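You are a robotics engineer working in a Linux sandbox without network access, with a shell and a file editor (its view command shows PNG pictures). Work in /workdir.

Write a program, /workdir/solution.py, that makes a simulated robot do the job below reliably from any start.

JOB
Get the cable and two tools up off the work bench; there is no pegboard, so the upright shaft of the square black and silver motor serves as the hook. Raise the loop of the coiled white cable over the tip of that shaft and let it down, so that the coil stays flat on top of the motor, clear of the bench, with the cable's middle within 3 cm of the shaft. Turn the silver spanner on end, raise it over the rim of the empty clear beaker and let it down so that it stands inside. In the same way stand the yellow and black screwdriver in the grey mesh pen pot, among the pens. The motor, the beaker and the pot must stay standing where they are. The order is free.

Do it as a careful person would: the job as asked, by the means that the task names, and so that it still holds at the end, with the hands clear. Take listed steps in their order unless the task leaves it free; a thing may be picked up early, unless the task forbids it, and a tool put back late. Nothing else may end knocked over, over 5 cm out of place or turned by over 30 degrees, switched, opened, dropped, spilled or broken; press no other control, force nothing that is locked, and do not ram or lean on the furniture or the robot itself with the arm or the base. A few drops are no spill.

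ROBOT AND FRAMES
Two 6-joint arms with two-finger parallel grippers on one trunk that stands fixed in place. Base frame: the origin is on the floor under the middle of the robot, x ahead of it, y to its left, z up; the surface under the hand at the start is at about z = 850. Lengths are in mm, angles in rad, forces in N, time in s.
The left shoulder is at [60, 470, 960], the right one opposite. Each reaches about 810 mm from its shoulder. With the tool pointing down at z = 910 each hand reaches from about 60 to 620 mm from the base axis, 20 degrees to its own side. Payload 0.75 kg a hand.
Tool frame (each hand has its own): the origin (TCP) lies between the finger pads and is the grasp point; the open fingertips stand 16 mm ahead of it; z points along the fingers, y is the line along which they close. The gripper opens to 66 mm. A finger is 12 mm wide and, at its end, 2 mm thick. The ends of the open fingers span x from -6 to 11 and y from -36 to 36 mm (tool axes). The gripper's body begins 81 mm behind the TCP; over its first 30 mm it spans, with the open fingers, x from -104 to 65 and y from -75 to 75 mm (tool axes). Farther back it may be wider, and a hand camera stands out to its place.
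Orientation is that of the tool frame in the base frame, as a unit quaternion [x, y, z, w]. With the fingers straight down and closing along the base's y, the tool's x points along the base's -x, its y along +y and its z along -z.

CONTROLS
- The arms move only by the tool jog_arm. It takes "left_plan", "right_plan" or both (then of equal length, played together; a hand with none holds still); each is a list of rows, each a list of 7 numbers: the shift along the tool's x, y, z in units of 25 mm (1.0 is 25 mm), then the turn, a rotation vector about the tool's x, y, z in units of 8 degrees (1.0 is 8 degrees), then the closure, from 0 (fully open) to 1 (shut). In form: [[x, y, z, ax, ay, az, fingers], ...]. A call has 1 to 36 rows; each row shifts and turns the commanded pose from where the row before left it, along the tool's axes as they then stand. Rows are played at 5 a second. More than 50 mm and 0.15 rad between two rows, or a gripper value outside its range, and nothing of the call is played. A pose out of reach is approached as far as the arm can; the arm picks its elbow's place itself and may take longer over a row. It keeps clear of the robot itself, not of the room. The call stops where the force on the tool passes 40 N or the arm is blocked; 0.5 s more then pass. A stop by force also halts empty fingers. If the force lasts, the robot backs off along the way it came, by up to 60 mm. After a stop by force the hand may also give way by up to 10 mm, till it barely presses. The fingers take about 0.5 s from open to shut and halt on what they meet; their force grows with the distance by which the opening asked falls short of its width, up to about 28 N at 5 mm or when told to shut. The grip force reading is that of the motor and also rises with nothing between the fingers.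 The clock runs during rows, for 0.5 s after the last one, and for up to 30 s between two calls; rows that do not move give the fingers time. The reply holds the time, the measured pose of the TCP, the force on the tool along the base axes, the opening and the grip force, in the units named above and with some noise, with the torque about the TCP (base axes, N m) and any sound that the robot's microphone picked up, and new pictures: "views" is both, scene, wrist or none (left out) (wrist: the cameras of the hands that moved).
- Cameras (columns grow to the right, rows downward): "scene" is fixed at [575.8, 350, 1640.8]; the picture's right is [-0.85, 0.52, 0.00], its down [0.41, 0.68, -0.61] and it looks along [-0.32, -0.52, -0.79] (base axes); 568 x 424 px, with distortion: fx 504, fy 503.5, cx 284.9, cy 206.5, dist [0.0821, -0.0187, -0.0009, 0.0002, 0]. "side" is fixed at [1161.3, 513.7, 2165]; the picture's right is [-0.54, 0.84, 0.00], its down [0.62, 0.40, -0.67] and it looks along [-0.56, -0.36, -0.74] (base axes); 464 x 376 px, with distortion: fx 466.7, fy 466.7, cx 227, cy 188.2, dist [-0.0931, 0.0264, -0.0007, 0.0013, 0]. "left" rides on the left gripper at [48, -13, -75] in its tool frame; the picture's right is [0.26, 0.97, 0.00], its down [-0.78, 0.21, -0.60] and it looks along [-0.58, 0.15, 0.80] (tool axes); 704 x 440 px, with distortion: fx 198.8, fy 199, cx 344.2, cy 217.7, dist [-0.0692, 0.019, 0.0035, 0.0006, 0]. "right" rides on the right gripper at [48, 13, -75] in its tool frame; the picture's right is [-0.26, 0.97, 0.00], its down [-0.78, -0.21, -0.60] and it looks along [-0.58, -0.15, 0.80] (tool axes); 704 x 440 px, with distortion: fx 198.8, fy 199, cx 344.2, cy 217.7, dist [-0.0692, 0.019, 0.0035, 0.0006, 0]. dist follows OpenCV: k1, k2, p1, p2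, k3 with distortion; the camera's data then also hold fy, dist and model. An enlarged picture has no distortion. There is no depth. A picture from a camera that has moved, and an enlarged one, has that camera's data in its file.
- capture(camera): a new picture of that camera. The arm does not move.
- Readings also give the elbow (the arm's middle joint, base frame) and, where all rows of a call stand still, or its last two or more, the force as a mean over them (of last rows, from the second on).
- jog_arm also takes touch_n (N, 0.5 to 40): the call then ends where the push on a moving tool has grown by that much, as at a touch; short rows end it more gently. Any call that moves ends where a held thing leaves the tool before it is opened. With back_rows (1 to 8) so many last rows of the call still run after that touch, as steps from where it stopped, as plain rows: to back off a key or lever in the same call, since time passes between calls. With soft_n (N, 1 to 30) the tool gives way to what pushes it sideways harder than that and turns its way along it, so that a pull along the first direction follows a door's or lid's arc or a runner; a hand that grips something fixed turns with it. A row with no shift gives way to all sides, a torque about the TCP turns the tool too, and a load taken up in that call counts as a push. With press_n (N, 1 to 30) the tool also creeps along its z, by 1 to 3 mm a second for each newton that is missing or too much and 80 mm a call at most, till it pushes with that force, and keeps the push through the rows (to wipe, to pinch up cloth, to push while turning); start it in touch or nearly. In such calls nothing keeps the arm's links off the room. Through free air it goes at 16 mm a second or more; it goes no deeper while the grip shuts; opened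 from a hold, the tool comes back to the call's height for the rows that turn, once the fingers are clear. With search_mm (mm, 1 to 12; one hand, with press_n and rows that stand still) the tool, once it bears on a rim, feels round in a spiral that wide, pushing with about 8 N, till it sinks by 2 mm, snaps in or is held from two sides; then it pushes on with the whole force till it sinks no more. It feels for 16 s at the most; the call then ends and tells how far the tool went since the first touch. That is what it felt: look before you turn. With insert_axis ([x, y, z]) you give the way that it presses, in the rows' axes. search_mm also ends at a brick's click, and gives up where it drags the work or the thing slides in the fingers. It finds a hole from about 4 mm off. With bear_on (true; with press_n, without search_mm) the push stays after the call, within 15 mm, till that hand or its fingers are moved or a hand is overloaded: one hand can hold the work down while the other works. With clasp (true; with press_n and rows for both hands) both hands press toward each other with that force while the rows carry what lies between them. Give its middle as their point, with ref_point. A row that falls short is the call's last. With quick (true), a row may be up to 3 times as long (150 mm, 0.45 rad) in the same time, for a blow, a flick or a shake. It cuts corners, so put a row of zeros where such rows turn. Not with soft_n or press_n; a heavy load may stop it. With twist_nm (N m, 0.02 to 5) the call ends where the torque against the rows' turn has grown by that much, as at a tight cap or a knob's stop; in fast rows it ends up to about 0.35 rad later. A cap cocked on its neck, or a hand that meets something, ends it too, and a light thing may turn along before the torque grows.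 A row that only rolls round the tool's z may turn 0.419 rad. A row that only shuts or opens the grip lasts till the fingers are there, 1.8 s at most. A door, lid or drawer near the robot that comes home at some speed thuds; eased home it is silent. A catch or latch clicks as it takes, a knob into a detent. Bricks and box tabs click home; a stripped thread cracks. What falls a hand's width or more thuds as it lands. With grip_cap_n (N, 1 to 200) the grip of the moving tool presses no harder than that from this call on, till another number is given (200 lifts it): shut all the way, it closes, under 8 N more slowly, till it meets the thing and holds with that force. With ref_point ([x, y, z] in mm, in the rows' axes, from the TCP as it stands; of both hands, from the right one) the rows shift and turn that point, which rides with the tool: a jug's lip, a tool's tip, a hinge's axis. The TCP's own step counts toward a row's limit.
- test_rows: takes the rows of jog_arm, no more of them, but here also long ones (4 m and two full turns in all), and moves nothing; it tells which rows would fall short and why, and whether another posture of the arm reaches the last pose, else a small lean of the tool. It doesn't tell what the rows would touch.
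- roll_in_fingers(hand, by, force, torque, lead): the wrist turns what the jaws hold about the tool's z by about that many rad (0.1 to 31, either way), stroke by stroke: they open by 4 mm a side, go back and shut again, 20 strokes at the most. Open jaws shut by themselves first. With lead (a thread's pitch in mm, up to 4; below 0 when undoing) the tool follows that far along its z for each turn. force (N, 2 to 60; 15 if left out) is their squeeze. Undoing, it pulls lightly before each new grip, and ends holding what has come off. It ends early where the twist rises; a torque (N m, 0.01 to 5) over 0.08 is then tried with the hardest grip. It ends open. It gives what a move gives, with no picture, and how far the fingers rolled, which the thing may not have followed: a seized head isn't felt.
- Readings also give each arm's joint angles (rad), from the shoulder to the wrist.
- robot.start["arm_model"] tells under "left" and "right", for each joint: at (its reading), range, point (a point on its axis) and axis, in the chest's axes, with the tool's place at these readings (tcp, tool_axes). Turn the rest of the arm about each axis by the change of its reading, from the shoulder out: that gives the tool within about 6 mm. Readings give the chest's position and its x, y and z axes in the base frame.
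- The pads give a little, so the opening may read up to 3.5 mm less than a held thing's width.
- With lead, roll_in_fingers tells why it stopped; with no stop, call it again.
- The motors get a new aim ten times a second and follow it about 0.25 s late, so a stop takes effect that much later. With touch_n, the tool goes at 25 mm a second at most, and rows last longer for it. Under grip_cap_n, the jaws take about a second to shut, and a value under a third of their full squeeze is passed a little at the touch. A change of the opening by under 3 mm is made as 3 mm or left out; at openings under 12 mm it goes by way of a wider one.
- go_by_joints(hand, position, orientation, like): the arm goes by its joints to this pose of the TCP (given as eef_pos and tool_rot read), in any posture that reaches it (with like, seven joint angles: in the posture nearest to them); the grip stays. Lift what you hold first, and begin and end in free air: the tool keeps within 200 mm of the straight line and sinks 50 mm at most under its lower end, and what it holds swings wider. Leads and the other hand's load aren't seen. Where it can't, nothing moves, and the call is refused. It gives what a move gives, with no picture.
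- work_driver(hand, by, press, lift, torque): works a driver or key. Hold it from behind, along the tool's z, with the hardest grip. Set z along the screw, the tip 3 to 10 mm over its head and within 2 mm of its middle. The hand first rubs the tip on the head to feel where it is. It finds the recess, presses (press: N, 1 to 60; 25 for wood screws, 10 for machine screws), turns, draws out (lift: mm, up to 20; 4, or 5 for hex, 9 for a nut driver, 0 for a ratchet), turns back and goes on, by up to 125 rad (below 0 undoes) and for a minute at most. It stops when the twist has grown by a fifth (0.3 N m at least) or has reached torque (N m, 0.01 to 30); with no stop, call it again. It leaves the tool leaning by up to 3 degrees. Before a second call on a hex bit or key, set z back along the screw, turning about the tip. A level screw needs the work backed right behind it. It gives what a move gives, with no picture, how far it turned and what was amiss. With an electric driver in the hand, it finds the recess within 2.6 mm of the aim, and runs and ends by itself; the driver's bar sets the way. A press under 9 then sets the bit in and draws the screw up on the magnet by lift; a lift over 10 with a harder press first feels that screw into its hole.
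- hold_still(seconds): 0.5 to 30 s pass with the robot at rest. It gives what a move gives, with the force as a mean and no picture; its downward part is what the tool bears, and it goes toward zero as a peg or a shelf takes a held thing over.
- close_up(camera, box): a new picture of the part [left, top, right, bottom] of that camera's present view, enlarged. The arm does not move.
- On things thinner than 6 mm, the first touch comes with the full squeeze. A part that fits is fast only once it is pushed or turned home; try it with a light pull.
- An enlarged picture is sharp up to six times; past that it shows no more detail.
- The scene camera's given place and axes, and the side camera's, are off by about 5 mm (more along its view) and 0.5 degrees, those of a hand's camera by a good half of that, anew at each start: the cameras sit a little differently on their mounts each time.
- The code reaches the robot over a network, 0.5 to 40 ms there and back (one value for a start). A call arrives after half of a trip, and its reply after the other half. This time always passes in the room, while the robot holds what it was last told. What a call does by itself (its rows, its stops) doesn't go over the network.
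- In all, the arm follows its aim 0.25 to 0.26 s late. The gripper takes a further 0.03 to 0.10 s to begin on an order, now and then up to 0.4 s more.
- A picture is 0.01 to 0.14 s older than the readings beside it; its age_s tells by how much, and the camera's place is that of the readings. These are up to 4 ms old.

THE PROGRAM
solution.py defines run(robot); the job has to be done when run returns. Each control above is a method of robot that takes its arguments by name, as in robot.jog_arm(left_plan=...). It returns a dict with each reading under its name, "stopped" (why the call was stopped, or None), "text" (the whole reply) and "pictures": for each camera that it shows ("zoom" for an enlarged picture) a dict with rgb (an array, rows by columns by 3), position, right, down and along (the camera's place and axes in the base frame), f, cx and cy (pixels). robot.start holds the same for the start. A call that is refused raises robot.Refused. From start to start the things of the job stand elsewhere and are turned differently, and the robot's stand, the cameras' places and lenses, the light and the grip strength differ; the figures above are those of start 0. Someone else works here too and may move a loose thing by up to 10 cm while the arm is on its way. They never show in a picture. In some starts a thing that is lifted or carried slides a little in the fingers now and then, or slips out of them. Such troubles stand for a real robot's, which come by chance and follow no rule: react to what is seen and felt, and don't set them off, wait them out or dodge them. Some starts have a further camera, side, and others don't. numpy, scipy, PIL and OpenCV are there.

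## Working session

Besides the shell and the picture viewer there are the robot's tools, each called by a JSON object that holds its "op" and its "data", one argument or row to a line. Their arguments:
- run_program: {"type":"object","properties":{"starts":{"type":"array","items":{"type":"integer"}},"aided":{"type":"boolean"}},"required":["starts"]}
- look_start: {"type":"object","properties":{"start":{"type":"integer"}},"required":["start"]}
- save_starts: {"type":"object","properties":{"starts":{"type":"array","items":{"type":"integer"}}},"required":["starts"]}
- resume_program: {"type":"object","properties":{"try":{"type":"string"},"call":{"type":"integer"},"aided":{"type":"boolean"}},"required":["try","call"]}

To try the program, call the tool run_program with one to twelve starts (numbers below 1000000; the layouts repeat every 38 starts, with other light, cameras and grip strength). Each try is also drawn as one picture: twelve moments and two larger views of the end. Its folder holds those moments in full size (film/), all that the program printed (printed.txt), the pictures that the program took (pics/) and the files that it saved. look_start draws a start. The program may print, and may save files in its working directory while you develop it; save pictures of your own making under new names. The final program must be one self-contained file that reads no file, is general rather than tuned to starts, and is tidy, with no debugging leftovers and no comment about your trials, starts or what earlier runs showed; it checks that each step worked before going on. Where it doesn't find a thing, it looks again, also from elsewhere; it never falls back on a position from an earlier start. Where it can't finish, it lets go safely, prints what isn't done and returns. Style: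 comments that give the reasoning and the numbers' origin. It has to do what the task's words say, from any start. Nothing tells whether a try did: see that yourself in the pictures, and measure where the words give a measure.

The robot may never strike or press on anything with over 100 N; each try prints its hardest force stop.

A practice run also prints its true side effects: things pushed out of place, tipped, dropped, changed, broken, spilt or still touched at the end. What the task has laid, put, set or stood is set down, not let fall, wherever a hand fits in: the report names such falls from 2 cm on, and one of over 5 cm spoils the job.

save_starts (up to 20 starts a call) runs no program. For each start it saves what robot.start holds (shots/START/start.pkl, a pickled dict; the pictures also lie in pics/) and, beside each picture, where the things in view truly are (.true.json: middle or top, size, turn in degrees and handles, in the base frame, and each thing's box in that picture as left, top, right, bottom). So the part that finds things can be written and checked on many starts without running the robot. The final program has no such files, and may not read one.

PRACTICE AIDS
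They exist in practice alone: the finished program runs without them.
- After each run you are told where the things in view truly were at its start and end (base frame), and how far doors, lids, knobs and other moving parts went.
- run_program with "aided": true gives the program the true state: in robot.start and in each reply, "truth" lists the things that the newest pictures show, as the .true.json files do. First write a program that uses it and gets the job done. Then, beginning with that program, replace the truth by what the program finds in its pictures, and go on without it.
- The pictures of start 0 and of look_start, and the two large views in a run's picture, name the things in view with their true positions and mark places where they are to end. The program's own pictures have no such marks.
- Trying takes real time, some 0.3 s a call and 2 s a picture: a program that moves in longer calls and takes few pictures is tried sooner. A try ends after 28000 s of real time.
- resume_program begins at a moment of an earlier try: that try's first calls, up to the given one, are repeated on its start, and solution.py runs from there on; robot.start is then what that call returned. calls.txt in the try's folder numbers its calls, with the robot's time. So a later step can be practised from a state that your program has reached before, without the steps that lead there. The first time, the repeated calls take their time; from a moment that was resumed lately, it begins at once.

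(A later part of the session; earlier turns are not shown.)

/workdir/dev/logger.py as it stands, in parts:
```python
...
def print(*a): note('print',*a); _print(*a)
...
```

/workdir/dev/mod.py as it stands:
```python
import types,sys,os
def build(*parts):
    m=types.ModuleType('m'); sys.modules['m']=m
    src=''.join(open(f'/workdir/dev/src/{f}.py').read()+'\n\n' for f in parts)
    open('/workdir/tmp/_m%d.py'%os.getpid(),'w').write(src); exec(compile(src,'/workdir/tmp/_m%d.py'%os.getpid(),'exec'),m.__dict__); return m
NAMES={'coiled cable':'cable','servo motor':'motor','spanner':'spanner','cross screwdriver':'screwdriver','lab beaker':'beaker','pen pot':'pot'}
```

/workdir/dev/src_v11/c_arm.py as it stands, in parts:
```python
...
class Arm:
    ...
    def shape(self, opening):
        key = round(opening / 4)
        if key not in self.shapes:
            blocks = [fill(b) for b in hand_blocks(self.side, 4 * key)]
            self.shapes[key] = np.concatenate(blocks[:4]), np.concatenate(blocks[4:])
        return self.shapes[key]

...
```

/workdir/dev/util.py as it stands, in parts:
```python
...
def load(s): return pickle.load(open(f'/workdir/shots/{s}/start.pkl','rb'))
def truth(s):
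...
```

```bash
cd /workdir/dev; cat > rel.py <<'E'
from lg import *
import glob
name=sys.argv[2]; tg={'screwdriver':'pot','spanner':'beaker','cable':'motor'}[name]
for f in sorted(glob.glob(f'/workdir/runs/{sys.argv[1]}*/log.pkl')):
    L=pickle.load(open(f,'rb')); T={}; out=[]; watch=0
    def st():
        a=T[name]; d=np.array(a['centre'])-T[tg]['centre']; return '(r%.0f a%.0f z%.0f t%d)'%(np.hypot(*d[:2]),np.degrees(np.arctan2(d[1],d[0])-az+np.pi)%360-180,a['centre'][2]-850,a['tilt'])
    for e in L:
        for t in e.get('R',{}).get('truth',[]):
            if t['name'] in NAMES and 'centre' in t: T[NAMES[t['name']]]=t
        if e['name']=='note' and e['words'][0]=='lowered' and e['words'][1]==name:
            ax=e['words'][3]['R'][:,2]; az=np.arctan2(ax[1],ax[0]); out+=['short %.0f'%e['words'][2],st()]; watch=2*(name!='screwdriver')
        if e['name']=='note' and e['words'][0]=='leant': out+=['leant',st()]; watch=2
        if watch and e['name']=='jog_arm': watch-=1; out.append(st())
    print(f.split('/')[-2],*out,'END',st() if out else '')
E
python rel.py 012 screwdriver; python lg.py 012_start4 0 75 q | cut -c1-200;  python lg.py 012_start12 0 30 q | cut -c1-200
```

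```text
012_start10 short 1 (r25 a-35 z106 t79) leant (r31 a-33 z106 t79) (r31 a-33 z106 t79) (r31 a-33 z106 t79) END (r31 a-33 z106 t79)
012_start12 short 4 (r18 a-32 z106 t81) leant (r28 a-36 z105 t81) (r33 a-28 z104 t44) (r33 a-28 z104 t44) END (r33 a-28 z104 t44)
012_start22 short 5 (r22 a-42 z106 t79) leant (r30 a-38 z106 t80) (r30 a-38 z106 t80) (r30 a-38 z106 t80) END (r30 a-38 z106 t80)
012_start26 short 4 (r30 a36 z105 t92) leant (r38 a31 z105 t92) (r37 a34 z105 t92) (r37 a34 z105 t92) END (r37 a34 z105 t92)
012_start31 short 1 (r22 a38 z105 t78) leant (r31 a40 z105 t76) (r34 a43 z104 t48) (r34 a43 z104 t48) END (r34 a43 z104 t48)
012_start34 short 7 (r13 a31 z106 t78) leant (r29 a25 z106 t79) (r30 a25 z106 t78) (r30 a25 z105 t77) END (r30 a25 z105 t77)
012_start4 END 
012_start5 short 0 (r19 a-34 z106 t79) leant (r29 a-32 z105 t77) (r32 a-21 z104 t45) (r32 a-21 z104 t45) END (r32 a-21 z104 t45)
     # lookout screwdriver True <421 142 865 az-140 el0> [[0.97 <416 135 865 az-141 el0>] [0.75 <408 134 865 az-139 el0>] [0.49 <429 143 865 az25 el0>]] P <425 146 1026 az39 el0>  TRUE [420 138 865] -
     # hover screwdriver 0.84 1.00 <421 142 865 az-141 el0> <424 145 865 az-140 el0> P <477 186 916 az38 el0>  TRUE [420 138 865] -141
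     # down screwdriver 0.70 <474 187 866 az39 el0> <474 187 867 az40 el0>  TRUE [420 138 865] -141
     # hover screwdriver 0.71 1.00 <421 142 865 az-140 el0> <423 145 865 az-139 el0> P <474 187 866 az40 el0>  TRUE [420 138 865] -141
     # shut screwdriver 30.40 <473 185 866 az40 el0>  TRUE [420 138 865] -142
     # print Setback: the hand cannot bring it there. 
     # lookout screwdriver True <411 152 865 az-140 el0> [[0.99 <406 145 865 az-141 el0>] [0.94 <402 144 865 az-140 el0>] [0.48 <418 154 865 az24 el0>]] P <392 171 1026 az38 el0>  TRUE [408 150 865] -
     # hover screwdriver 0.86 1.00 <411 152 865 az-141 el0> <412 151 865 az-140 el0> P <465 196 922 az38 el0>  TRUE [408 150 865] -145
     # down screwdriver 0.41 <464 196 871 az39 el0> <463 196 872 az39 el0>  TRUE [408 150 865] -145
     # hover screwdriver 0.77 1.00 <411 152 865 az-140 el0> <416 154 865 az-140 el0> P <463 196 871 az39 el0>  TRUE [408 150 865] -145
     # shut screwdriver 31.20 <459 194 870 az39 el0>  TRUE [408 149 865] -146
     # print Setback: the hand cannot bring it there. 
     # lookout screwdriver True <414 150 865 az-142 el0> [[0.99 <409 142 865 az-143 el0>] [0.90 <405 141 865 az-144 el0>] [0.45 <422 152 865 az48 el0>]] P <416 140 1027 az38 el0>  TRUE [411 147 865] -
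     # hover screwdriver 0.87 1.00 <414 150 865 az-143 el0> <413 150 865 az-142 el0> P <471 188 921 az35 el0>  TRUE [411 147 865] -146
     # lookout screwdriver True <306 216 865 az-30 el0> [[0.99 <305 218 865 az-32 el0>] [0.55 <317 211 865 az-32 el0>] [0.50 <293 225 865 az161 el0>]] P <267 206 1027 az-32 el10>  TRUE [312 211 865] -
     # hover screwdriver 0.33 0.59 <306 216 865 az-32 el0> <288 189 865 az-31 el0> P <245 254 923 az-34 el10>  TRUE [358 142 865] -33
     # print Setback: the screwdriver is no longer under the hand. 
     # lookout screwdriver True <353 146 865 az-36 el0> [[0.98 <351 149 865 az-35 el0>] [0.68 <354 145 865 az-39 el0>] [0.51 <338 158 865 az158 el0>]] P <312 139 1027 az-38 el10>  TRUE [358 142 865] -
```

```bash
cd /workdir/dev; python - <<'E'
from util import *
T=truth(0)
for k,v in T.items():
    if any(w in k for w in('pot','beaker','motor','cable','spanner','screw')): print(k,v)
print(list(T['pens'].values())[0])
E
python - <<'E'
import cv2
a=cv2.imread('/workdir/runs/012_start12/film.png'); b=cv2.imread('/workdir/runs/012_start26/film.png'); print(a.shape)
import numpy as np
h=a.shape[0]; cv2.imwrite('/workdir/tmp/a.png',np.vstack([a[int(h*.55):],b[int(h*.55):]]))
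E
```

```text
coiled cable {'name': 'coiled cable', 'centre': [397.0, -96.0, 857.0], 'size': [112.0, 69.0, 14.0], 'yaw': -90.0, 'tilt': 0, 'foot_top_z': [850.0, 864.0], 'box': [181, 222, 215, 245]}
servo motor {'name': 'servo motor', 'centre': [537.0, -62.0, 897.0], 'size': [56.0, 56.0, 94.0], 'yaw': 23.0, 'tilt': 0, 'foot_top_z': [850.0, 944.0], 'box': [172, 248, 193, 275]}
spanner {'name': 'spanner', 'centre': [282.0, -282.0, 854.0], 'size': [174.0, 30.0, 9.0], 'yaw': -150.0, 'tilt': 1, 'foot_top_z': [848.0, 859.0], 'handles': [[281.0, -282.0, 854.0]], 'box': [171, 175, 183, 210]}
cross screwdriver {'name': 'cross screwdriver', 'centre': [297.0, 136.0, 865.0], 'size': [204.0, 34.0, 31.0], 'yaw': 136.0, 'tilt': 0, 'foot_top_z': [850.0, 881.0], 'handles': [[337.0, 96.0, 865.0]], 'box': [243, 238, 300, 251]}
pen pot top {'name': 'pen pot', 'top': [440.0, 101.0, 854.0], 'size': [55.0, 55.0], 'yaw': -90.0}
pen pot {'name': 'pen pot', 'centre': [440.0, 101.0, 899.0], 'size': [80.0, 80.0, 98.0], 'yaw': -90.0, 'tilt': 0, 'foot_top_z': [850.0, 948.0], 'box': [229, 242, 254, 279]}
lab beaker {'name': 'lab beaker', 'centre': [520.0, -164.0, 897.0], 'size': [75.0, 71.0, 95.0], 'yaw': 48.0, 'tilt': 0, 'foot_top_z': [850.0, 945.0], 'box': [149, 224, 172, 258]}
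{'name': 'ballpoint pen', 'centre': [416.0, 87.0, 924.0], 'size': [10.0, 9.0, 140.0], 'yaw': -90.0, 'tilt': 10, 'foot_top_z': [854.0, 994.0], 'box': [240, 233, 244, 263]}
(1000, 1280, 3)
```

View /workdir/tmp/a.png

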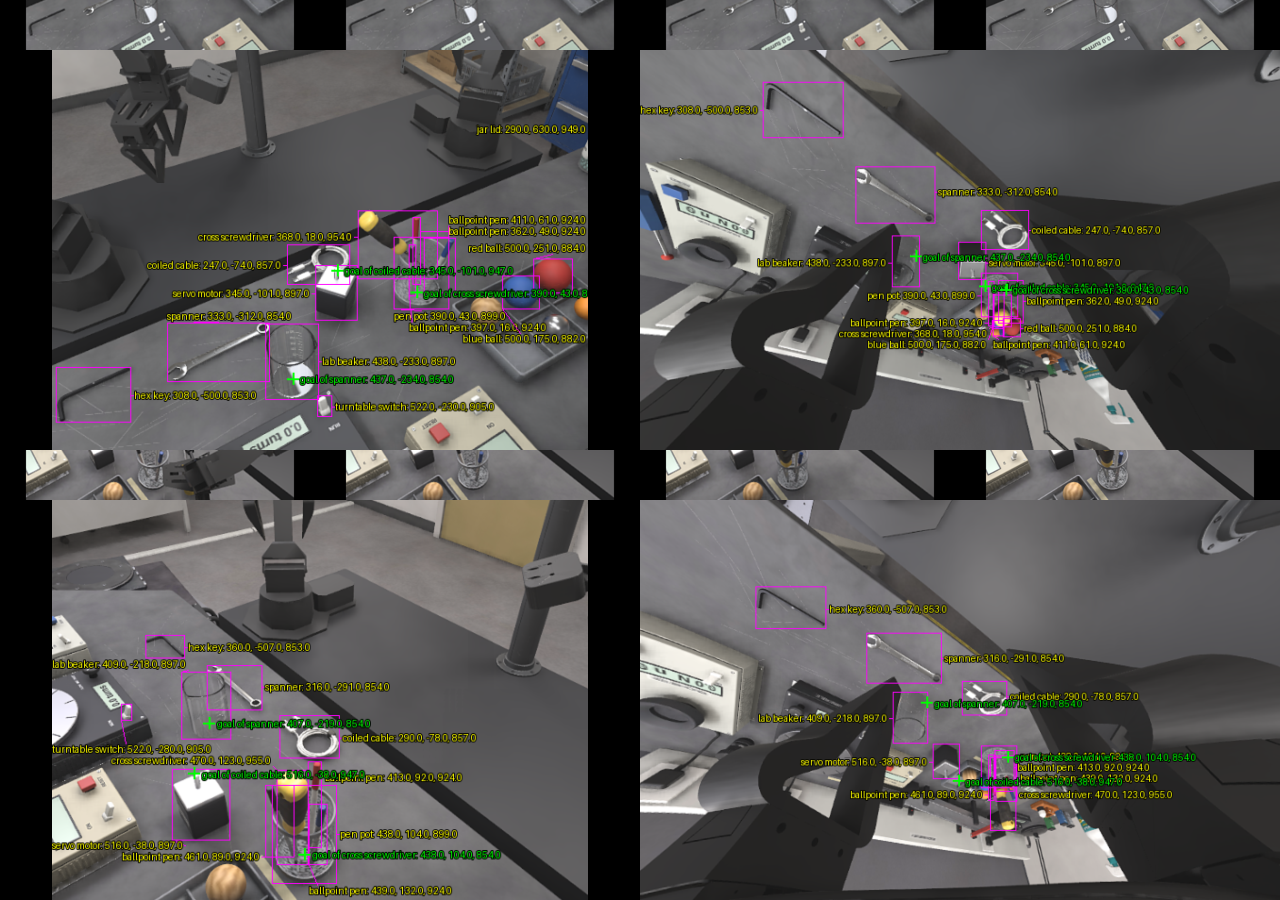

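```bash
cd /workdir/dev; cat > rel2.py <<'E'
from lg import *
import glob
unit=lambda v:v/np.linalg.norm(v)
for f in sorted(x for p in sys.argv[1].split(',') for x in glob.glob(f'/workdir/runs/{p}*/log.pkl')):
    L=pickle.load(open(f,'rb')); T={}; out=None; pens={}
    def st():
        a=T['screwdriver']; c=np.array(a['centre'])-np.array(T['pot']['centre'])*(1,1,0)-(0,0,850); x=unit(np.array(a['centre'])-a['handles'][0])
        z=unit(-ax+(ax@x)*x); t=np.radians(a['tilt']); zh=unit(z*(1,1,0)); z2=zh*np.sin(t)+np.array([0,0,np.cos(t)])
        if a['tilt']>70: x=unit(x-(x@z2)*z2); z=z2
        c=c-3.5*z; x=unit(x-.078*z); tip=c+102*x; rim=c+x*(97-c[2])/x[2]; lean=(rim-tip)[:2]; ang=lambda v:np.degrees(np.arctan2(v[1],v[0]))
        return 'tip r%2.0f z%2.0f rim r%2.0f lean %2.0f dir %4.0f'%(np.hypot(*tip[:2]),tip[2],np.hypot(*rim[:2]),np.degrees(np.arccos(-x[2])),(ang(lean)-ang(rim)+180)%360-180)
    prev=None
    for e in L:
        if e['name']=='note' and e['words'][0]=='lowered' and e['words'][1]=='screwdriver': ax=e['words'][3]['R'][:,2]; out=[]
        if out==[] and e['name']=='jog_arm' and list(e['kw'].values())[0][-1][6]<1: out=[st()]
        for t in e.get('R',{}).get('truth',[]):
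            if t['name'] in NAMES and 'centre' in t: T[NAMES[t['name']]]=t
    if out: print('%-12s'%f.split('/')[-2],out[0],' -> ',st())
E
python rel2.py 009,011,012
```

```text
009_start14  tip r13 z 4 rim r23 lean  7 dir   -3  ->  tip r34 z27 rim r32 lean 43 dir   -8
009_start18  tip r 4 z 4 rim r15 lean  8 dir  -12  ->  tip r35 z27 rim r30 lean 43 dir   -2
009_start21  tip r 4 z 4 rim r15 lean  8 dir   14  ->  tip r36 z28 rim r30 lean 44 dir   -1
009_start24  tip r 4 z 4 rim r15 lean  7 dir    5  ->  tip r31 z23 rim r32 lean 41 dir   -3
009_start25  tip r 9 z 4 rim r12 lean  3 dir   31  ->  tip r34 z27 rim r31 lean 43 dir    0
009_start27  tip r 1 z 4 rim r17 lean 10 dir    2  ->  tip r34 z27 rim r31 lean 43 dir   -3
009_start3   tip r 7 z 4 rim r16 lean  8 dir   25  ->  tip r36 z27 rim r31 lean 43 dir   12
009_start32  tip r 6 z 4 rim r17 lean  9 dir  -19  ->  tip r35 z25 rim r32 lean 42 dir  -17
009_start33  tip r 9 z 4 rim r13 lean  6 dir  -44  ->  tip r35 z28 rim r31 lean 44 dir   -0
009_start34  tip r13 z 4 rim r 4 lean 10 dir   15  ->  tip r37 z 6 rim r20 lean 32 dir    2
009_start9   tip r 8 z 4 rim r17 lean  6 dir  -15  ->  tip r37 z29 rim r29 lean 44 dir   -6
011_start10  tip r21 z 4 rim r28 lean  7 dir   35  ->  tip r38 z28 rim r30 lean 44 dir   16
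011_start12  tip r10 z 5 rim r24 lean  9 dir  -12  ->  tip r35 z27 rim r30 lean 43 dir   -8
011_start14  tip r19 z 4 rim r32 lean  8 dir    4  ->  tip r17 z 5 rim r32 lean  9 dir    7
011_start2   tip r22 z 4 rim r31 lean  6 dir  -21  ->  tip r21 z 4 rim r33 lean  9 dir  -23
011_start22  tip r20 z 4 rim r30 lean  6 dir    5  ->  tip r26 z18 rim r31 lean 36 dir    1
011_start26  tip r13 z 5 rim r28 lean  9 dir    2  ->  tip r36 z27 rim r29 lean 43 dir   -6
011_start31  tip r10 z 4 rim r27 lean 12 dir   15  ->  tip r35 z27 rim r30 lean 43 dir    0
011_start32  tip r24 z 4 rim r33 lean  6 dir  -16  ->  tip r24 z 4 rim r34 lean  7 dir  -20
011_start34  tip r 5 z 5 rim r20 lean  9 dir    5  ->  tip r36 z28 rim r30 lean 43 dir    5
011_start36  tip r18 z 4 rim r22 lean  3 dir   -2  ->  tip r27 z 7 rim r36 lean 22 dir   43
011_start4   tip r 9 z 4 rim r26 lean 11 dir   -9  ->  tip r36 z28 rim r29 lean 44 dir   -1
011_start5   tip r15 z 4 rim r30 lean  9 dir  -11  ->  tip r36 z28 rim r30 lean 44 dir   -6
012_start10  tip r22 z 4 rim r32 lean  7 dir   11  ->  tip r22 z 4 rim r32 lean  7 dir   11
012_start12  tip r19 z 3 rim r30 lean  7 dir  -18  ->  tip r36 z27 rim r31 lean 43 dir   12
012_start22  tip r20 z 4 rim r32 lean  7 dir   -8  ->  tip r20 z 4 rim r32 lean  7 dir   -8
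012_start26  tip r50 z 5 rim r42 lean 10 dir  111  ->  tip r48 z 5 rim r41 lean 10 dir  106
012_start31  tip r13 z 4 rim r33 lean 12 dir    4  ->  tip r36 z28 rim r31 lean 44 dir  -10
012_start34  tip r19 z 4 rim r31 lean  8 dir   15  ->  tip r16 z 4 rim r32 lean 11 dir   19
012_start5   tip r14 z 4 rim r31 lean 10 dir   -6  ->  tip r38 z28 rim r30 lean 43 dir  -19
```

```bash
cd /workdir/dev; ls; cat mk.sh; wc -l src/*; cat src/a_geom.py
```

```text
aided.py
base0.py
cases.py
dbg.py
ed.py
evglob.py
exp1.py
exp2.py
fin.py
geo.py
hand.py
hov.py
inhand.py
ip.py
lg.py
logger.py
mk.sh
mod.py
plantest.py
rel.py
rel2.py
sfm.py
sg.py
sg2.py
sg3.py
src
src_old1
src_v11
src_v9
sv.py
t1.py
t2.py
t3.py
t4.py
t5.py
t6.py
t7.py
t8.py
tc.py
td.py
tr.py
tune.py
util.py
#!/bin/bash
# usage: mk.sh [log|scene|final]
cd /workdir/dev
for f in a_geom b_see c_arm d_plan e_job; do cat src/$f.py; echo; echo; done > ../solution.py
[ "$1" != final ] && cat logger.py >> ../solution.py
[ "$1" = scene ] && sed -i 's/^_SCENE_ONLY=False/_SCENE_ONLY=True/' ../solution.py
python -m py_compile ../solution.py && wc -l ../solution.py
  183 src/a_geom.py
  333 src/b_see.py
  110 src/c_arm.py
  233 src/d_plan.py
  411 src/e_job.py
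 1270 total
import itertools
from dataclasses import dataclass

import cv2
import numpy as np
from scipy.spatial import ConvexHull
from scipy.spatial.transform import Rotation

BENCH = 850.0
UP = np.array([0.0, 0.0, 1.0])
RING_R, RING_TUBE, RING_TO_MIDDLE = 30.0, 5.5, 21.5
MOTOR_H, SHAFT_H = 70.0, 94.0
RIM_H, FLOOR = 96.0, 4.0
LENGTH = {"spanner": 172.0, "screwdriver": 204.0}
REST = {"cable": 6.0, "spanner": 4.0, "screwdriver": 15.0}
TARGET = {"cable": "motor", "spanner": "beaker", "screwdriver": "pot"}


def unit(v):
    return v / np.linalg.norm(v, axis=-1, keepdims=True)


def level(angle):
    return np.array([np.cos(angle), np.sin(angle), 0.0])


def bearing(v):
    return np.arctan2(v[1], v[0])


def rot_y(a):
    c, s = np.cos(a), np.sin(a)
    return np.array([[c, 0, s], [0, 1, 0], [-s, 0, c]])


def rot_z(a):
    c, s = np.cos(a), np.sin(a)
    return np.array([[c, -s, 0], [s, c, 0], [0, 0, 1]])


def turn(vector):
    return Rotation.from_rotvec(vector).as_matrix()


def turn_between(a, b):
    return Rotation.from_matrix(b @ a.T).as_rotvec()


def flat_distance(a, b):
    return np.linalg.norm((a - b)[:2])


@dataclass
class Pose:
    p: np.ndarray
    R: np.ndarray

    def __matmul__(self, other):
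        return Pose(self.p + self.R @ other.p, self.R @ other.R)

    def inverse(self):
        return Pose(-self.R.T @ self.p, self.R.T)

    def apply(self, points):
        return self.p + np.asarray(points, float) @ self.R.T

    def shifted(self, by):
        return Pose(self.p + by, self.R)

    def toward(self, other, t):
        return Pose(self.p + t * (other.p - self.p), turn(t * turn_between(self.R, other.R)) @ self.R)


def long_end(name, held):
    return 1 if name == "screwdriver" or held.R[:, 0] @ held.p > 0 else -1


def tool_ends(name, held):
    return np.outer((1, -1), (long_end(name, held) * LENGTH[name] / 2, 0, 0))


def pivoted(name, held, droop, swing=0.0):
    hinge = np.array([0, 0, 16 - REST[name]])
    R = rot_z(swing) @ rot_y(-np.sign(long_end(name, held) * held.R[0, 0]) * droop)
    return Pose(hinge - R @ hinge, R) @ held


def stride(a, b):
    return max(np.linalg.norm(b.p - a.p), 240 * np.linalg.norm(turn_between(a.R, b.R))) + 1e-6


def pen_rods():
    return [(15.5 * level(a) + FLOOR * UP, 41 * level(a) + 144 * UP, 5) for a in np.radians([0, 120, 240])]


BODY = {
    "cable": [((0, 0, -6), (0, 0, 8), 35), ((35, 12, 0), (88, 12, 0), 7), ((35, -12, 0), (88, -12, 0), 7)],
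    "spanner": [((-87, 0, 0), (87, 0, 0), 6), ((-73, 0, -3), (-73, 0, 4), 15), ((77, 0, -3), (77, 0, 5), 11)],
    "screwdriver": [((-102, 0, 0), (6, 0, 0), 17), ((6, 0, 0), (102, 0, 0), 3)],
    "motor": [((0, 0, 0), (0, 0, MOTOR_H), 38), ((0, 0, 0), (0, 0, SHAFT_H), 4)],
    "beaker": [((0, 0, 0), (0, 0, 95), 38)],
    "pot": [((0, 0, 0), (0, 0, 98), 41)] + pen_rods(),
    "stood tool": [((0, 0, 95), (0, 0, 195), 70)],
}


def rods(name, pose):
    return [(pose.apply(a), pose.apply(b), r) for a, b, r in BODY[name]]


def rod_distance(points, rod):
    a, b, radius = rod
    length = np.linalg.norm(b - a)
    offset = points - (a + b) / 2
    along = offset @ ((b - a) / length)
    radial = np.sqrt(np.maximum((offset ** 2).sum(-1) - along ** 2, 0)) - radius
    axial = np.abs(along) - length / 2
    return np.hypot(np.maximum(radial, 0), np.maximum(axial, 0)) + np.minimum(np.maximum(radial, axial), 0)


def carried_balls(name):
    if name == "cable":
        ring = [(*RING_R * level(a), RING_TUBE) for a in np.arange(12) * np.pi / 6]
        return np.array(ring + [(x, y, 0, 6) for x in (58, 80) for y in (-13, 13)])
    half = LENGTH[name] / 2
    return np.array([(x, 0, 0, (17 if x < 11 else 3) if name == "screwdriver" else 10)
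                     for x in np.linspace(-half + 10, half - 4, 12)])


UPPER_ARM, FOREARM, HAND, KINK = 305.9, 300.0, 199.7, 0.1974
JOINT_LOW = np.array([-3.05, -1.81, 0.55, -3.05, 0.2, -3.05])
JOINT_HIGH = np.array([3.05, 1.22, 2.75, 3.05, 2.19, 3.05])


def forward(shoulder, q):
    heading = rot_z(q[0])
    elbow = shoulder + UPPER_ARM * (heading @ rot_y(q[1] + KINK))[:, 2]
    forearm = heading @ rot_y(q[1] + q[2])
    R = forearm @ rot_z(q[3]) @ rot_y(q[4]) @ rot_z(q[5])
    return Pose(elbow + FOREARM * forearm[:, 2] + HAND * R[:, 2], R), elbow


def inverse(shoulder, pose):
    w = pose.p - HAND * pose.R[:, 2] - shoulder
    bend = np.arccos(np.clip((w @ w - UPPER_ARM ** 2 - FOREARM ** 2) / (2 * UPPER_ARM * FOREARM), -1, 1))
    lift = (np.arctan2(np.hypot(w[0], w[1]), w[2]) - KINK
            - np.arctan2(FOREARM * np.sin(bend), UPPER_ARM + FOREARM * np.cos(bend)))
    M = (rot_z(bearing(w)) @ rot_y(lift + bend + KINK)).T @ pose.R
    return np.array([bearing(w), lift, bend + KINK, np.arctan2(M[1, 2], M[0, 2]),
                     np.arccos(np.clip(M[2, 2], -1, 1)), np.arctan2(M[2, 1], -M[2, 0])])


def joint_room(q):
    return min((q - JOINT_LOW).min(), (JOINT_HIGH - q).min())


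def pointing(heading, lean=0.0, flipped=False):
    return rot_z(heading) @ rot_y(np.pi - lean) @ rot_z(np.pi * flipped)


def hand_blocks(side, opening):
    def block(*ends):
        return np.array([[x, y, end[4]] for end in ends for x in end[:2] for y in end[2:4]], float)

    blocks = []
    for sign in (1, -1):
        tip, root = sign * (opening / 2 + np.array([[0, 2], [0, 21]]))
        blocks += [block((-5, 7, *tip, 16), (-29, 31, *root, -50)), block((-29, 31, *root, -50), (-24, 26, *root, -81))]
    y = 13 if side == "right" else -13
    return blocks + [block((-27, 27, -75, 75, -81), (-27, 27, -75, 75, -106)),
                     block((46, 65, y - 9, y + 9, -73), (27, 65, y - 9, y + 9, -95)),
                     block((-104, -60, -22, 22, -88), (-104, -25, -22, 22, -132)),
                     block((-25, 25, -30, 30, -106), (-25, 25, -30, 30, -220))]


def fill(block, spacing=16):
    corners = block.reshape(2, 2, 2, 3)
    weights = []
    for axis in range(3):
        edge = np.linalg.norm(np.diff(corners, axis=axis), axis=-1).max()
        t = np.linspace(0, 1, int(edge / spacing) + 2)
        weights.append(np.stack([1 - t, t], 1))
    return np.einsum("ai,bj,ck,ijkx->abcx", *weights, corners).reshape(-1, 3)
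```

```bash
cd /workdir/dev; cat src/b_see.py
```

```text
EDGE, EDGE_ACROSS, LIGHT, SHINE, SHADE, YELLOW, CAP, NEW = range(8)


def silhouette(project, shape, solids):
    mask = np.zeros(shape, np.uint8)
    for points in solids:
        pixels = project(points)
        pixels = pixels[pixels[:, 0] > -1e4]
        if len(pixels) > 2:
            cv2.fillConvexPoly(mask, cv2.convexHull(pixels.round().astype(np.int32)), 1)
    return mask


def disc(radius):
    return cv2.getStructuringElement(cv2.MORPH_ELLIPSE, (2 * round(radius) + 1,) * 2)


class View:
    def __init__(self, picture, hidden=(), erased=()):
        self.rgb = picture["rgb"]
        self.place = np.array(picture["position"], float)
        self.axes = np.array([picture[key] for key in ("right", "down", "along")], float)
        self.focal = np.array([picture["f"], picture.get("fy", picture["f"])])
        self.centre = np.array([picture["cx"], picture["cy"]])
        self.dist = picture.get("dist", np.zeros(5))
        self.size = np.array(self.rgb.shape[1::-1])
        self.clear = 1 - silhouette(self.project, self.rgb.shape[:2], hidden)
        if len(erased):
            gone = silhouette(self.project, self.rgb.shape[:2], erased)[..., None]
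            self.rgb = np.where(gone, cv2.medianBlur(self.rgb, 121), self.rgb)

    def project(self, points):
        seen = (np.asarray(points, float) - self.place) @ self.axes.T
        x, y = np.moveaxis(seen[..., :2] / np.maximum(seen[..., 2:], 1e-3), -1, 0)
        k1, k2, p1, p2, k3 = self.dist
        r2 = x * x + y * y
        gain = 1 + r2 * (k1 + r2 * (k2 + r2 * k3))
        bent = np.stack([x * gain + 2 * p1 * x * y + p2 * (r2 + 2 * x * x),
                         y * gain + 2 * p2 * x * y + p1 * (r2 + 2 * y * y)], -1)
        limit = 2.2 * ((np.maximum(self.centre, self.size - self.centre) / self.focal) ** 2).sum()
        return np.where((r2 < limit)[..., None], self.centre + self.focal * bent, -1e5)


def blur(image, sigma):
    return cv2.GaussianBlur(image, (0, 0), sigma)


def cues(log, earlier, clear, grain):
    usual = (log[clear] if clear.any() else log[0])[::7]
    bright = edged = blur(log.mean(2), 0.7)
    new = np.zeros_like(bright)
    if earlier is not None:
        change = blur(log - earlier, 0.8)
        change -= cv2.medianBlur(np.clip(128.5 + 200 * change, 0, 255).astype(np.uint8), 61) / np.float32(200) - 0.64
        edged = change.mean(2)
        new = np.clip((np.sqrt((change ** 2).mean(2)) - 0.03) / 0.15, 0, 1)
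    gx, gy = (cv2.Sobel(edged, cv2.CV_32F, *order, scale=1 / 8) for order in ((1, 0), (0, 1)))
    xx, yy, xy = (blur(product, 0.9) for product in (gx * gx, gy * gy, gx * gy))
    energy = xx + yy + 0.02 ** 2
    light = np.tanh((bright - np.median(usual.mean(1))) / 0.5)
    shine, shade = (np.tanh(cv2.morphologyEx(bright, hat, disc(4 / grain)) / 0.1)
                    for hat in (cv2.MORPH_TOPHAT, cv2.MORPH_BLACKHAT))
    r, g, b = np.moveaxis(blur(log, 1.0) - np.median(usual - usual.mean(1, keepdims=True), 0), -1, 0)
    yellow = np.clip((g - b - np.abs(r - g - 0.1) - 0.1) / 0.25, 0, 1)
    cap = np.clip((np.maximum(r - np.maximum(g, b), b - r) - 0.15) / 0.25, 0, 1)
    return (xx - yy) / energy, 2 * xy / energy, light, shine, shade, yellow, cap, new


class Patch:
    def __init__(self, view, centre, radius, earlier=None):
        self.place = view.place
        along = unit(centre - view.place)
        right = unit(np.cross(view.axes[1], along))
        self.axes = np.array([right, np.cross(along, right), along])
        distance = np.linalg.norm(centre - view.place)
        grain = np.clip(distance / view.focal[0], 1.0, 1.8)
        self.focal, self.half = distance / grain, int(radius / grain)
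        steps = np.arange(-self.half, self.half + 1) / self.focal
        rays = along + steps[None, :, None] * right + steps[:, None, None] * self.axes[1]

        def resample(source):
            pixels = source.project(source.place + rays).astype(np.float32)
            shrink = source.focal[0] / self.focal
            rgb = blur(source.rgb, 0.4 * shrink) if shrink > 1.3 else source.rgb
            rgb = cv2.remap(rgb, pixels, None, cv2.INTER_LINEAR, borderMode=cv2.BORDER_REPLICATE)
            clear = cv2.erode(cv2.remap(source.clear, pixels, None, cv2.INTER_NEAREST), np.ones((5, 5), np.uint8))
            return np.log(rgb + np.float32(12)), clear > 0

        self.log, clear = resample(view)
        earlier, was_clear = resample(earlier) if earlier else (None, True)
        clear &= was_clear
        clear[[0, -1]] = clear[:, [0, -1]] = False
        self.clear = clear.astype(np.float32)
        self.cues = np.concatenate([cue * clear for cue in cues(self.log, earlier, clear, grain)]).astype(np.float32)

    def project(self, points):
        seen = (points - self.place) @ self.axes.T
        return (self.half + self.focal * seen[..., :2] / np.maximum(seen[..., 2:], 1)).astype(np.float32)

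    def share(self, points):
        return float(cv2.remap(self.clear, self.project(points)[None], None, cv2.INTER_NEAREST).mean())

    def score(self, model, R, places):
        points, tangents = model.points @ R.T, model.tangents @ R.T
        rays = points + places.mean(0) - self.place
        across = unit(np.cross(tangents, rays) + 1e-9)
        points = points + model.offsets[:, None] * across + model.lifts[:, None] * np.cross(tangents, across)
        points, rays, tangents = points @ self.axes.T, rays @ self.axes.T, tangents @ self.axes.T
        run = tangents[:, :2] * rays[:, 2:] - rays[:, :2] * tangents[:, 2:]
        double = 2 * np.arctan2(run[:, 1], run[:, 0])
        weights = model.weights * np.select([model.cues == EDGE, model.cues == EDGE_ACROSS],
                                            [-np.cos(double), -np.sin(double)], 1)
        origins, points = ((places - self.place) @ self.axes.T).astype(np.float32), points.astype(np.float32)
        scale = np.float32(self.focal) / np.maximum(origins[:, 2:] + points[:, 2], 1)
        u = (origins[:, :1] + points[:, 0]) * scale + self.half
        v = np.clip((origins[:, 1:2] + points[:, 1]) * scale + self.half, 0, 2 * self.half)
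        v += (model.cues * (2 * self.half + 1)).astype(np.float32)
        return cv2.remap(self.cues, u, v, cv2.INTER_LINEAR) @ weights.astype(np.float32)


def segment(a, b, count, thick=0):
    points = np.linspace(a, b, count)
    return [(point, unit(points[-1] - points[0]), thick) for point in points]


def axis(low, high, count, thick=0, y=0, z=0):
    return segment((low, y, z), (high, y, z), count, thick)


def circle(centre, radius, count, span=(0, 360)):
    angles = np.radians(span[0] + (np.arange(count) + 0.5) / count * (span[1] - span[0]))
    return [(centre + radius * level(a), level(a + np.pi / 2), 0) for a in angles]


def square(half, z, count):
    corners = [half * 2 ** 0.5 * level(a) + z * UP for a in np.radians([45, 135, 225, 315, 45])]
    return [spot for a, b in zip(corners, corners[1:]) for spot in segment(a + (b - a) / 6, b + (a - b) / 6, count)]


def pens(low, high, count):
    return [spot for a, b, _ in pen_rods() for spot in segment(a + low * (b - a), a + high * (b - a), count)]


class Model:
    def __init__(self, period, *parts):
        rows, self.marks = [], []
        for spots, *marks in parts:
            for cue, offset, weight in marks:
                self.marks.append((cue, offset, weight))
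                sides = {-offset, offset}
                channels = (EDGE, EDGE_ACROSS) if cue == EDGE else (cue,)
                rows += [(*point, *tangent, side, max(thick ** 2 - side ** 2, 0) ** 0.5, channel,
                          weight / len(spots) / len(sides), len(self.marks) - 1)
                         for (point, tangent, thick), side, channel in itertools.product(spots, sides, channels)]
        table = np.array(rows)
        self.points, self.tangents = table[:, :3], table[:, 3:6]
        self.offsets, self.lifts, self.cues = table[:, 6], table[:, 7], table[:, 8].astype(int)
        counted = (self.cues != EDGE_ACROSS) & (table[:, 9] > 0)
        self.weights = table[:, 9] / table[counted, 9].sum()
        self.part = table[:, 10].astype(int)
        self.outline = self.points[counted]
        self.reach = np.hypot(*self.outline[:, :2].T).max()
        self.period = np.radians(period)


def handle(x):
    return [(axis(x - 93, x - 87, 2, 14), (YELLOW, 6, 2), (YELLOW, 24, -2)),
            (axis(x - 74, x - 28, 3, 15), (YELLOW, 0, -2.5)),
            (axis(x - 16, x, 2, 13), (YELLOW, 7, 3), (YELLOW, 21, -2)),
            (axis(x - 112, x + 16, 2), (YELLOW, 0, -1.5))]


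MODELS = {
    "cable": Model(
        360,
        (circle((0, 0, 0), RING_R, 14, (-70, 250)), (EDGE, RING_TUBE, 3), (LIGHT, 0, 4), (LIGHT, 10, -4)),
        (axis(57, 71, 2, y=12.5) + axis(57, 71, 2, y=-12.5), (EDGE, 6, 1.2), (LIGHT, 0, 1.8), (LIGHT, 12, -1))),
    "spanner": Model(
        360,
        (segment((-52, 7.5, 0), (60, 5.2, 0), 7) + segment((-52, -7.5, 0), (60, -5.2, 0), 7), (EDGE, 0, 2)),
        (axis(-52, 60, 6), (LIGHT, 2, 1.5), (SHINE, 3, 1), (LIGHT, 11, -0.7), (EDGE, 19, -0.5), (YELLOW, 0, -2)),
        (axis(-115, -97, 2) + axis(97, 115, 2), (EDGE, 5, -0.7)),
        (circle((75.5, 0, 1), 8.5, 8, (-140, 140)), (EDGE, 0, 2), (SHINE, 0, 0.3)),
        (circle((75.5, 0, 1), 2, 2), (SHINE, 0, -0.4), (SHADE, 0, 1)),
        (circle((-72, 0, 0), 12.5, 3, (50, 145)) + circle((-72, 0, 0), 12.5, 3, (-145, -50)),
         (EDGE, 0, 0.7), (SHINE, 0, 1.2), (LIGHT, 0, 0.3))),
    "spanner on edge": Model(
        360,
        (segment((-48, 0, 16), (58, 0, 13), 9), (SHINE, 0, 3), (LIGHT, 0, 3), (LIGHT, 7, -2.5), (EDGE, 2, 2), (YELLOW, 0, -2)),
        (axis(-76, -64, 2, z=22) + axis(71, 79, 2, z=17), (SHINE, 1, 1.5), (LIGHT, 0, 0.5), (EDGE, 4, 1)),
        (axis(-110, -93, 3, z=14) + axis(93, 110, 3, z=14), (EDGE, 2, -1), (SHINE, 0, -1))),
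    "screwdriver": Model(
        360,
        *handle(0),
        (axis(-75, -30, 4, 15), (LIGHT, 6, -0.5)),
        (axis(-85, -35, 4), (EDGE, 16.5, 0.8)),
        (axis(14, 82, 7), (EDGE, 2, 2.4), (SHINE, 0, 1.8))),
    "motor": Model(
        90,
        (square(27, MOTOR_H - 1, 3), (EDGE, 0, 4)),
        (square(21, MOTOR_H, 2), (LIGHT, 0, 3)),
        (square(34, MOTOR_H - 4, 2), (LIGHT, 0, -2)),
        (square(27, 3, 2), (EDGE, 0, 1.5)),
        (square(24, 35, 2), (LIGHT, 0, -1)),
        (segment((0, 0, MOTOR_H + 5), (0, 0, SHAFT_H - 4), 2), (EDGE, 3.5, 1.3), (SHADE, 3, 0.7))),
    "beaker": Model(
        0,
        (circle((0, 0, 95), 34, 24), (EDGE, 0, 2.5), (SHADE, 0, 5), (SHADE, 4, -2.5), (SHINE, 0, -1)),
        (circle((0, 0, 2), 32, 12), (EDGE, 0, 1.2)),
        (segment((0, 0, 15), (0, 0, 80), 5), (EDGE, 32.5, 1.7), (SHADE, 32.5, 0.5))),
    "pot": Model(
        120,
        (circle((0, 0, 97), 39, 20), (EDGE, 0, 3), (SHINE, 0, 4), (SHINE, 4.5, -1.5)),
        (circle((0, 0, 3), 39, 12), (EDGE, 0, 2.5)),
        (pens(0.8, 0.95, 2), (CAP, 0, 3), (CAP, 10, -2), (EDGE, 4, 1.5), (LIGHT, 0, -1.5)),
        (pens(0.25, 0.65, 3), (EDGE, 3, 1.5), (LIGHT, 0, 1))),
}


RAISED = {
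    "cable": MODELS["cable"],
    "spanner": Model(
        360,
        (segment((-52, 7, 0), (60, 5.2, 0), 7) + segment((-52, -7, 0), (60, -5.2, 0), 7), (EDGE, 1, 3)),
        (axis(-52, 60, 10), (NEW, 0, 4), (NEW, 13, -3)),
        (circle((75.5, 0, 1), 8.5, 8), (NEW, 0, 1.5)),
        (circle((-72, 0, 0), 11.5, 3, (50, 145)) + circle((-72, 0, 0), 11.5, 3, (-145, -50)), (NEW, 0, 1.5)),
        (axis(-110, -98, 3) + axis(98, 110, 3), (NEW, 0, -3))),
    "screwdriver": Model(
        360,
        *handle(-6),
        (axis(22, 96, 8), (EDGE, 2, 2.5), (NEW, 0, 2.5), (NEW, 8, -2), (YELLOW, 0, -2)),
        (axis(95, 100, 2), (NEW, 0, 1)),
        (axis(106, 116, 3), (NEW, 0, -1))),
}
STOOD = {
    **RAISED,
    "screwdriver": Model(
        360,
        (axis(-95, -87, 2, 14), (YELLOW, 7, 3), (YELLOW, 26, -2)),
        (axis(-16, 0, 2, 13), (YELLOW, 6, 2)),
        (axis(-78, -24, 5), (NEW, 8, 2), (NEW, 25, -1.5), (EDGE, 16, 1))),
}


def grid(spans, steps):
    axes = [np.arange(-int(span / step), int(span / step) + 1) * step for span, step in zip(spans, steps)]
    return np.stack(np.meshgrid(*axes, indexing="ij"), -1).reshape(-1, len(axes))


def fit(patches, model, pose, shift, twist, step=3.0, doubt=0.02):
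    spans = np.array([*shift, *twist], float)
    steps = step * np.array([1, 1, 1, *[1 / model.reach] * 3])
    best, window = np.zeros(6), spans
    for _ in range(3):
        moves, turns = best[:3] + grid(window[:3], steps[:3]), best[3:] + grid(window[3:], steps[3:])
        scores = np.array([sum(patch.score(model, R, pose.p + moves) for patch in patches) for R in turn(turns) @ pose.R])
        away = ((moves / (spans[:3] + 1e-9)) ** 2).sum(1) + ((turns / (spans[3:] + 1e-9)) ** 2).sum(1)[:, None]
        k, n = np.unravel_index(np.argmax(scores - doubt * away), scores.shape)
        best = np.concatenate([moves[n], turns[k]])
        window, steps = 1.01 * steps * (spans > 0), steps / 2
    return float(scores[k, n]), Pose(pose.p + best[:3], turn(best[3:]) @ pose.R)


def search(patch, model, centre, spans, count=8):
    found = []
    step = 6.0 / model.reach
    yaws = np.linspace(0, model.period, int(model.period / step) + 1, endpoint=False)
    tiles = np.ceil(np.array(spans) / 72).astype(int)
    half = np.array(spans) / tiles
    for i, j in np.ndindex(*tiles):
        places = centre + (*((2 * np.array([i, j]) + 1 - tiles) * half), 0) + grid((*(half + 2), 0), (4, 4, 1))
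        if patch.share(places[::37]) == 0:
            continue
        scores = np.array([patch.score(model, rot_z(yaw), places) for yaw in yaws])
        best, turned = scores.max(0), scores.argmax(0)
        for _ in range(3):
            n = best.argmax()
            found.append((best[n], Pose(places[n], rot_z(yaws[turned[n]]))))
            best[np.linalg.norm(places - places[n], axis=1) < 12] = -1
    found.sort(key=lambda item: -item[0])
    twist = (0, 0, step if model.period else 0)
    return sorted((fit([patch], model, pose, (4, 4, 0), twist, 2.0, 0) for _, pose in found[:count]), key=lambda item: -item[0])


def share(patch, model, pose):
    return patch.share(pose.apply(model.outline))


def find_hand(patches, tcp, solids, height):
    moves = grid((48, 48, height), (2, 2, 4))
    scores = -0.05 * ((moves / (48, 48, 20)) ** 2).sum(1)
    for patch in patches:
        hand, whole = (silhouette(patch.project, patch.clear.shape, part) for part in (solids[:5], solids))
        fringe = cv2.dilate(hand, disc(9)) > whole
        template = (hand / max(hand.sum(), 1) - fringe / max(fringe.sum(), 1)).astype(np.float32)
        new = np.split(patch.cues, 8)[NEW] - patch.clear / 2
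        match = cv2.matchTemplate(np.pad(new, 80), template, cv2.TM_CCORR)
        scores += cv2.remap(match, 80 + patch.project(tcp + moves)[None] - patch.project(tcp), None, cv2.INTER_LINEAR)[0]
    return scores.max() / len(patches), moves[scores.argmax()]


def find_held(patches, name, tool, held, resting):
    model, doubt = (STOOD[name], 0.8) if resting else (RAISED[name], 0.2)
    height = 6 * (len(patches) > 1 and not resting)
    found = []
    moves = grid((20, 8, 8), (5, 4, 4))
    away = 0.02 * ((moves / (20, 8, 8)) ** 2).sum(1)
    for droop, swing in itertools.product(np.radians(np.arange(-72, 73, 4)), np.radians([-6, -3, 0, 3, 6])):
        slipped = pivoted(name, held, droop, swing)
        if long_end(name, held) * slipped.R[2, 0] > -0.6:
            pose = tool @ slipped
            places = pose.p + np.outer(moves[:, 0], pose.R[:, 0]) + moves[:, [1, 2, 0]] * (1, 1, 0)
            scores = sum(patch.score(model, pose.R, places) for patch in patches) - away - doubt * abs(droop)
            found.append((scores.max(), Pose(places[scores.argmax()], pose.R)))
    return fit(patches, model, max(found, key=lambda item: item[0])[1], (5, 5, height), (0.06, 0.06, 0.06))


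def find_stood(patch, name, end, foot):
    found = []
    feet = grid((36, 36, 0), (4, 4, 1))
    rolls = (0, 45, 90, 135) if name == "spanner" else (0,)
    for angles in itertools.product(range(0, 360, 10), (6, 12, 18, 24, 30, 35, 40, 45), rolls):
        heading, lean, roll = np.radians(angles)
        frame = rot_z(heading) @ rot_y(lean) @ rot_z(roll)
        lifted = max(92 - 72 / np.tan(lean), 0)
        at_rim = feet + (92 - lifted) * np.tan(lean) * level(heading)
        inside = np.maximum(np.linalg.norm(feet, axis=1), np.linalg.norm(at_rim, axis=1)) < 41
        places = foot + feet[inside] + lifted * UP + LENGTH[name] / 2 * frame[:, 2]
        R = frame @ rot_y(end * np.pi / 2)
        scores = patch.score(STOOD[name], R, places)
        found.append((scores.max(), Pose(places[scores.argmax()], R)))
    return fit([patch], STOOD[name], max(found, key=lambda item: item[0])[1], (4, 4, 4), (0.06, 0.06, 0))
```

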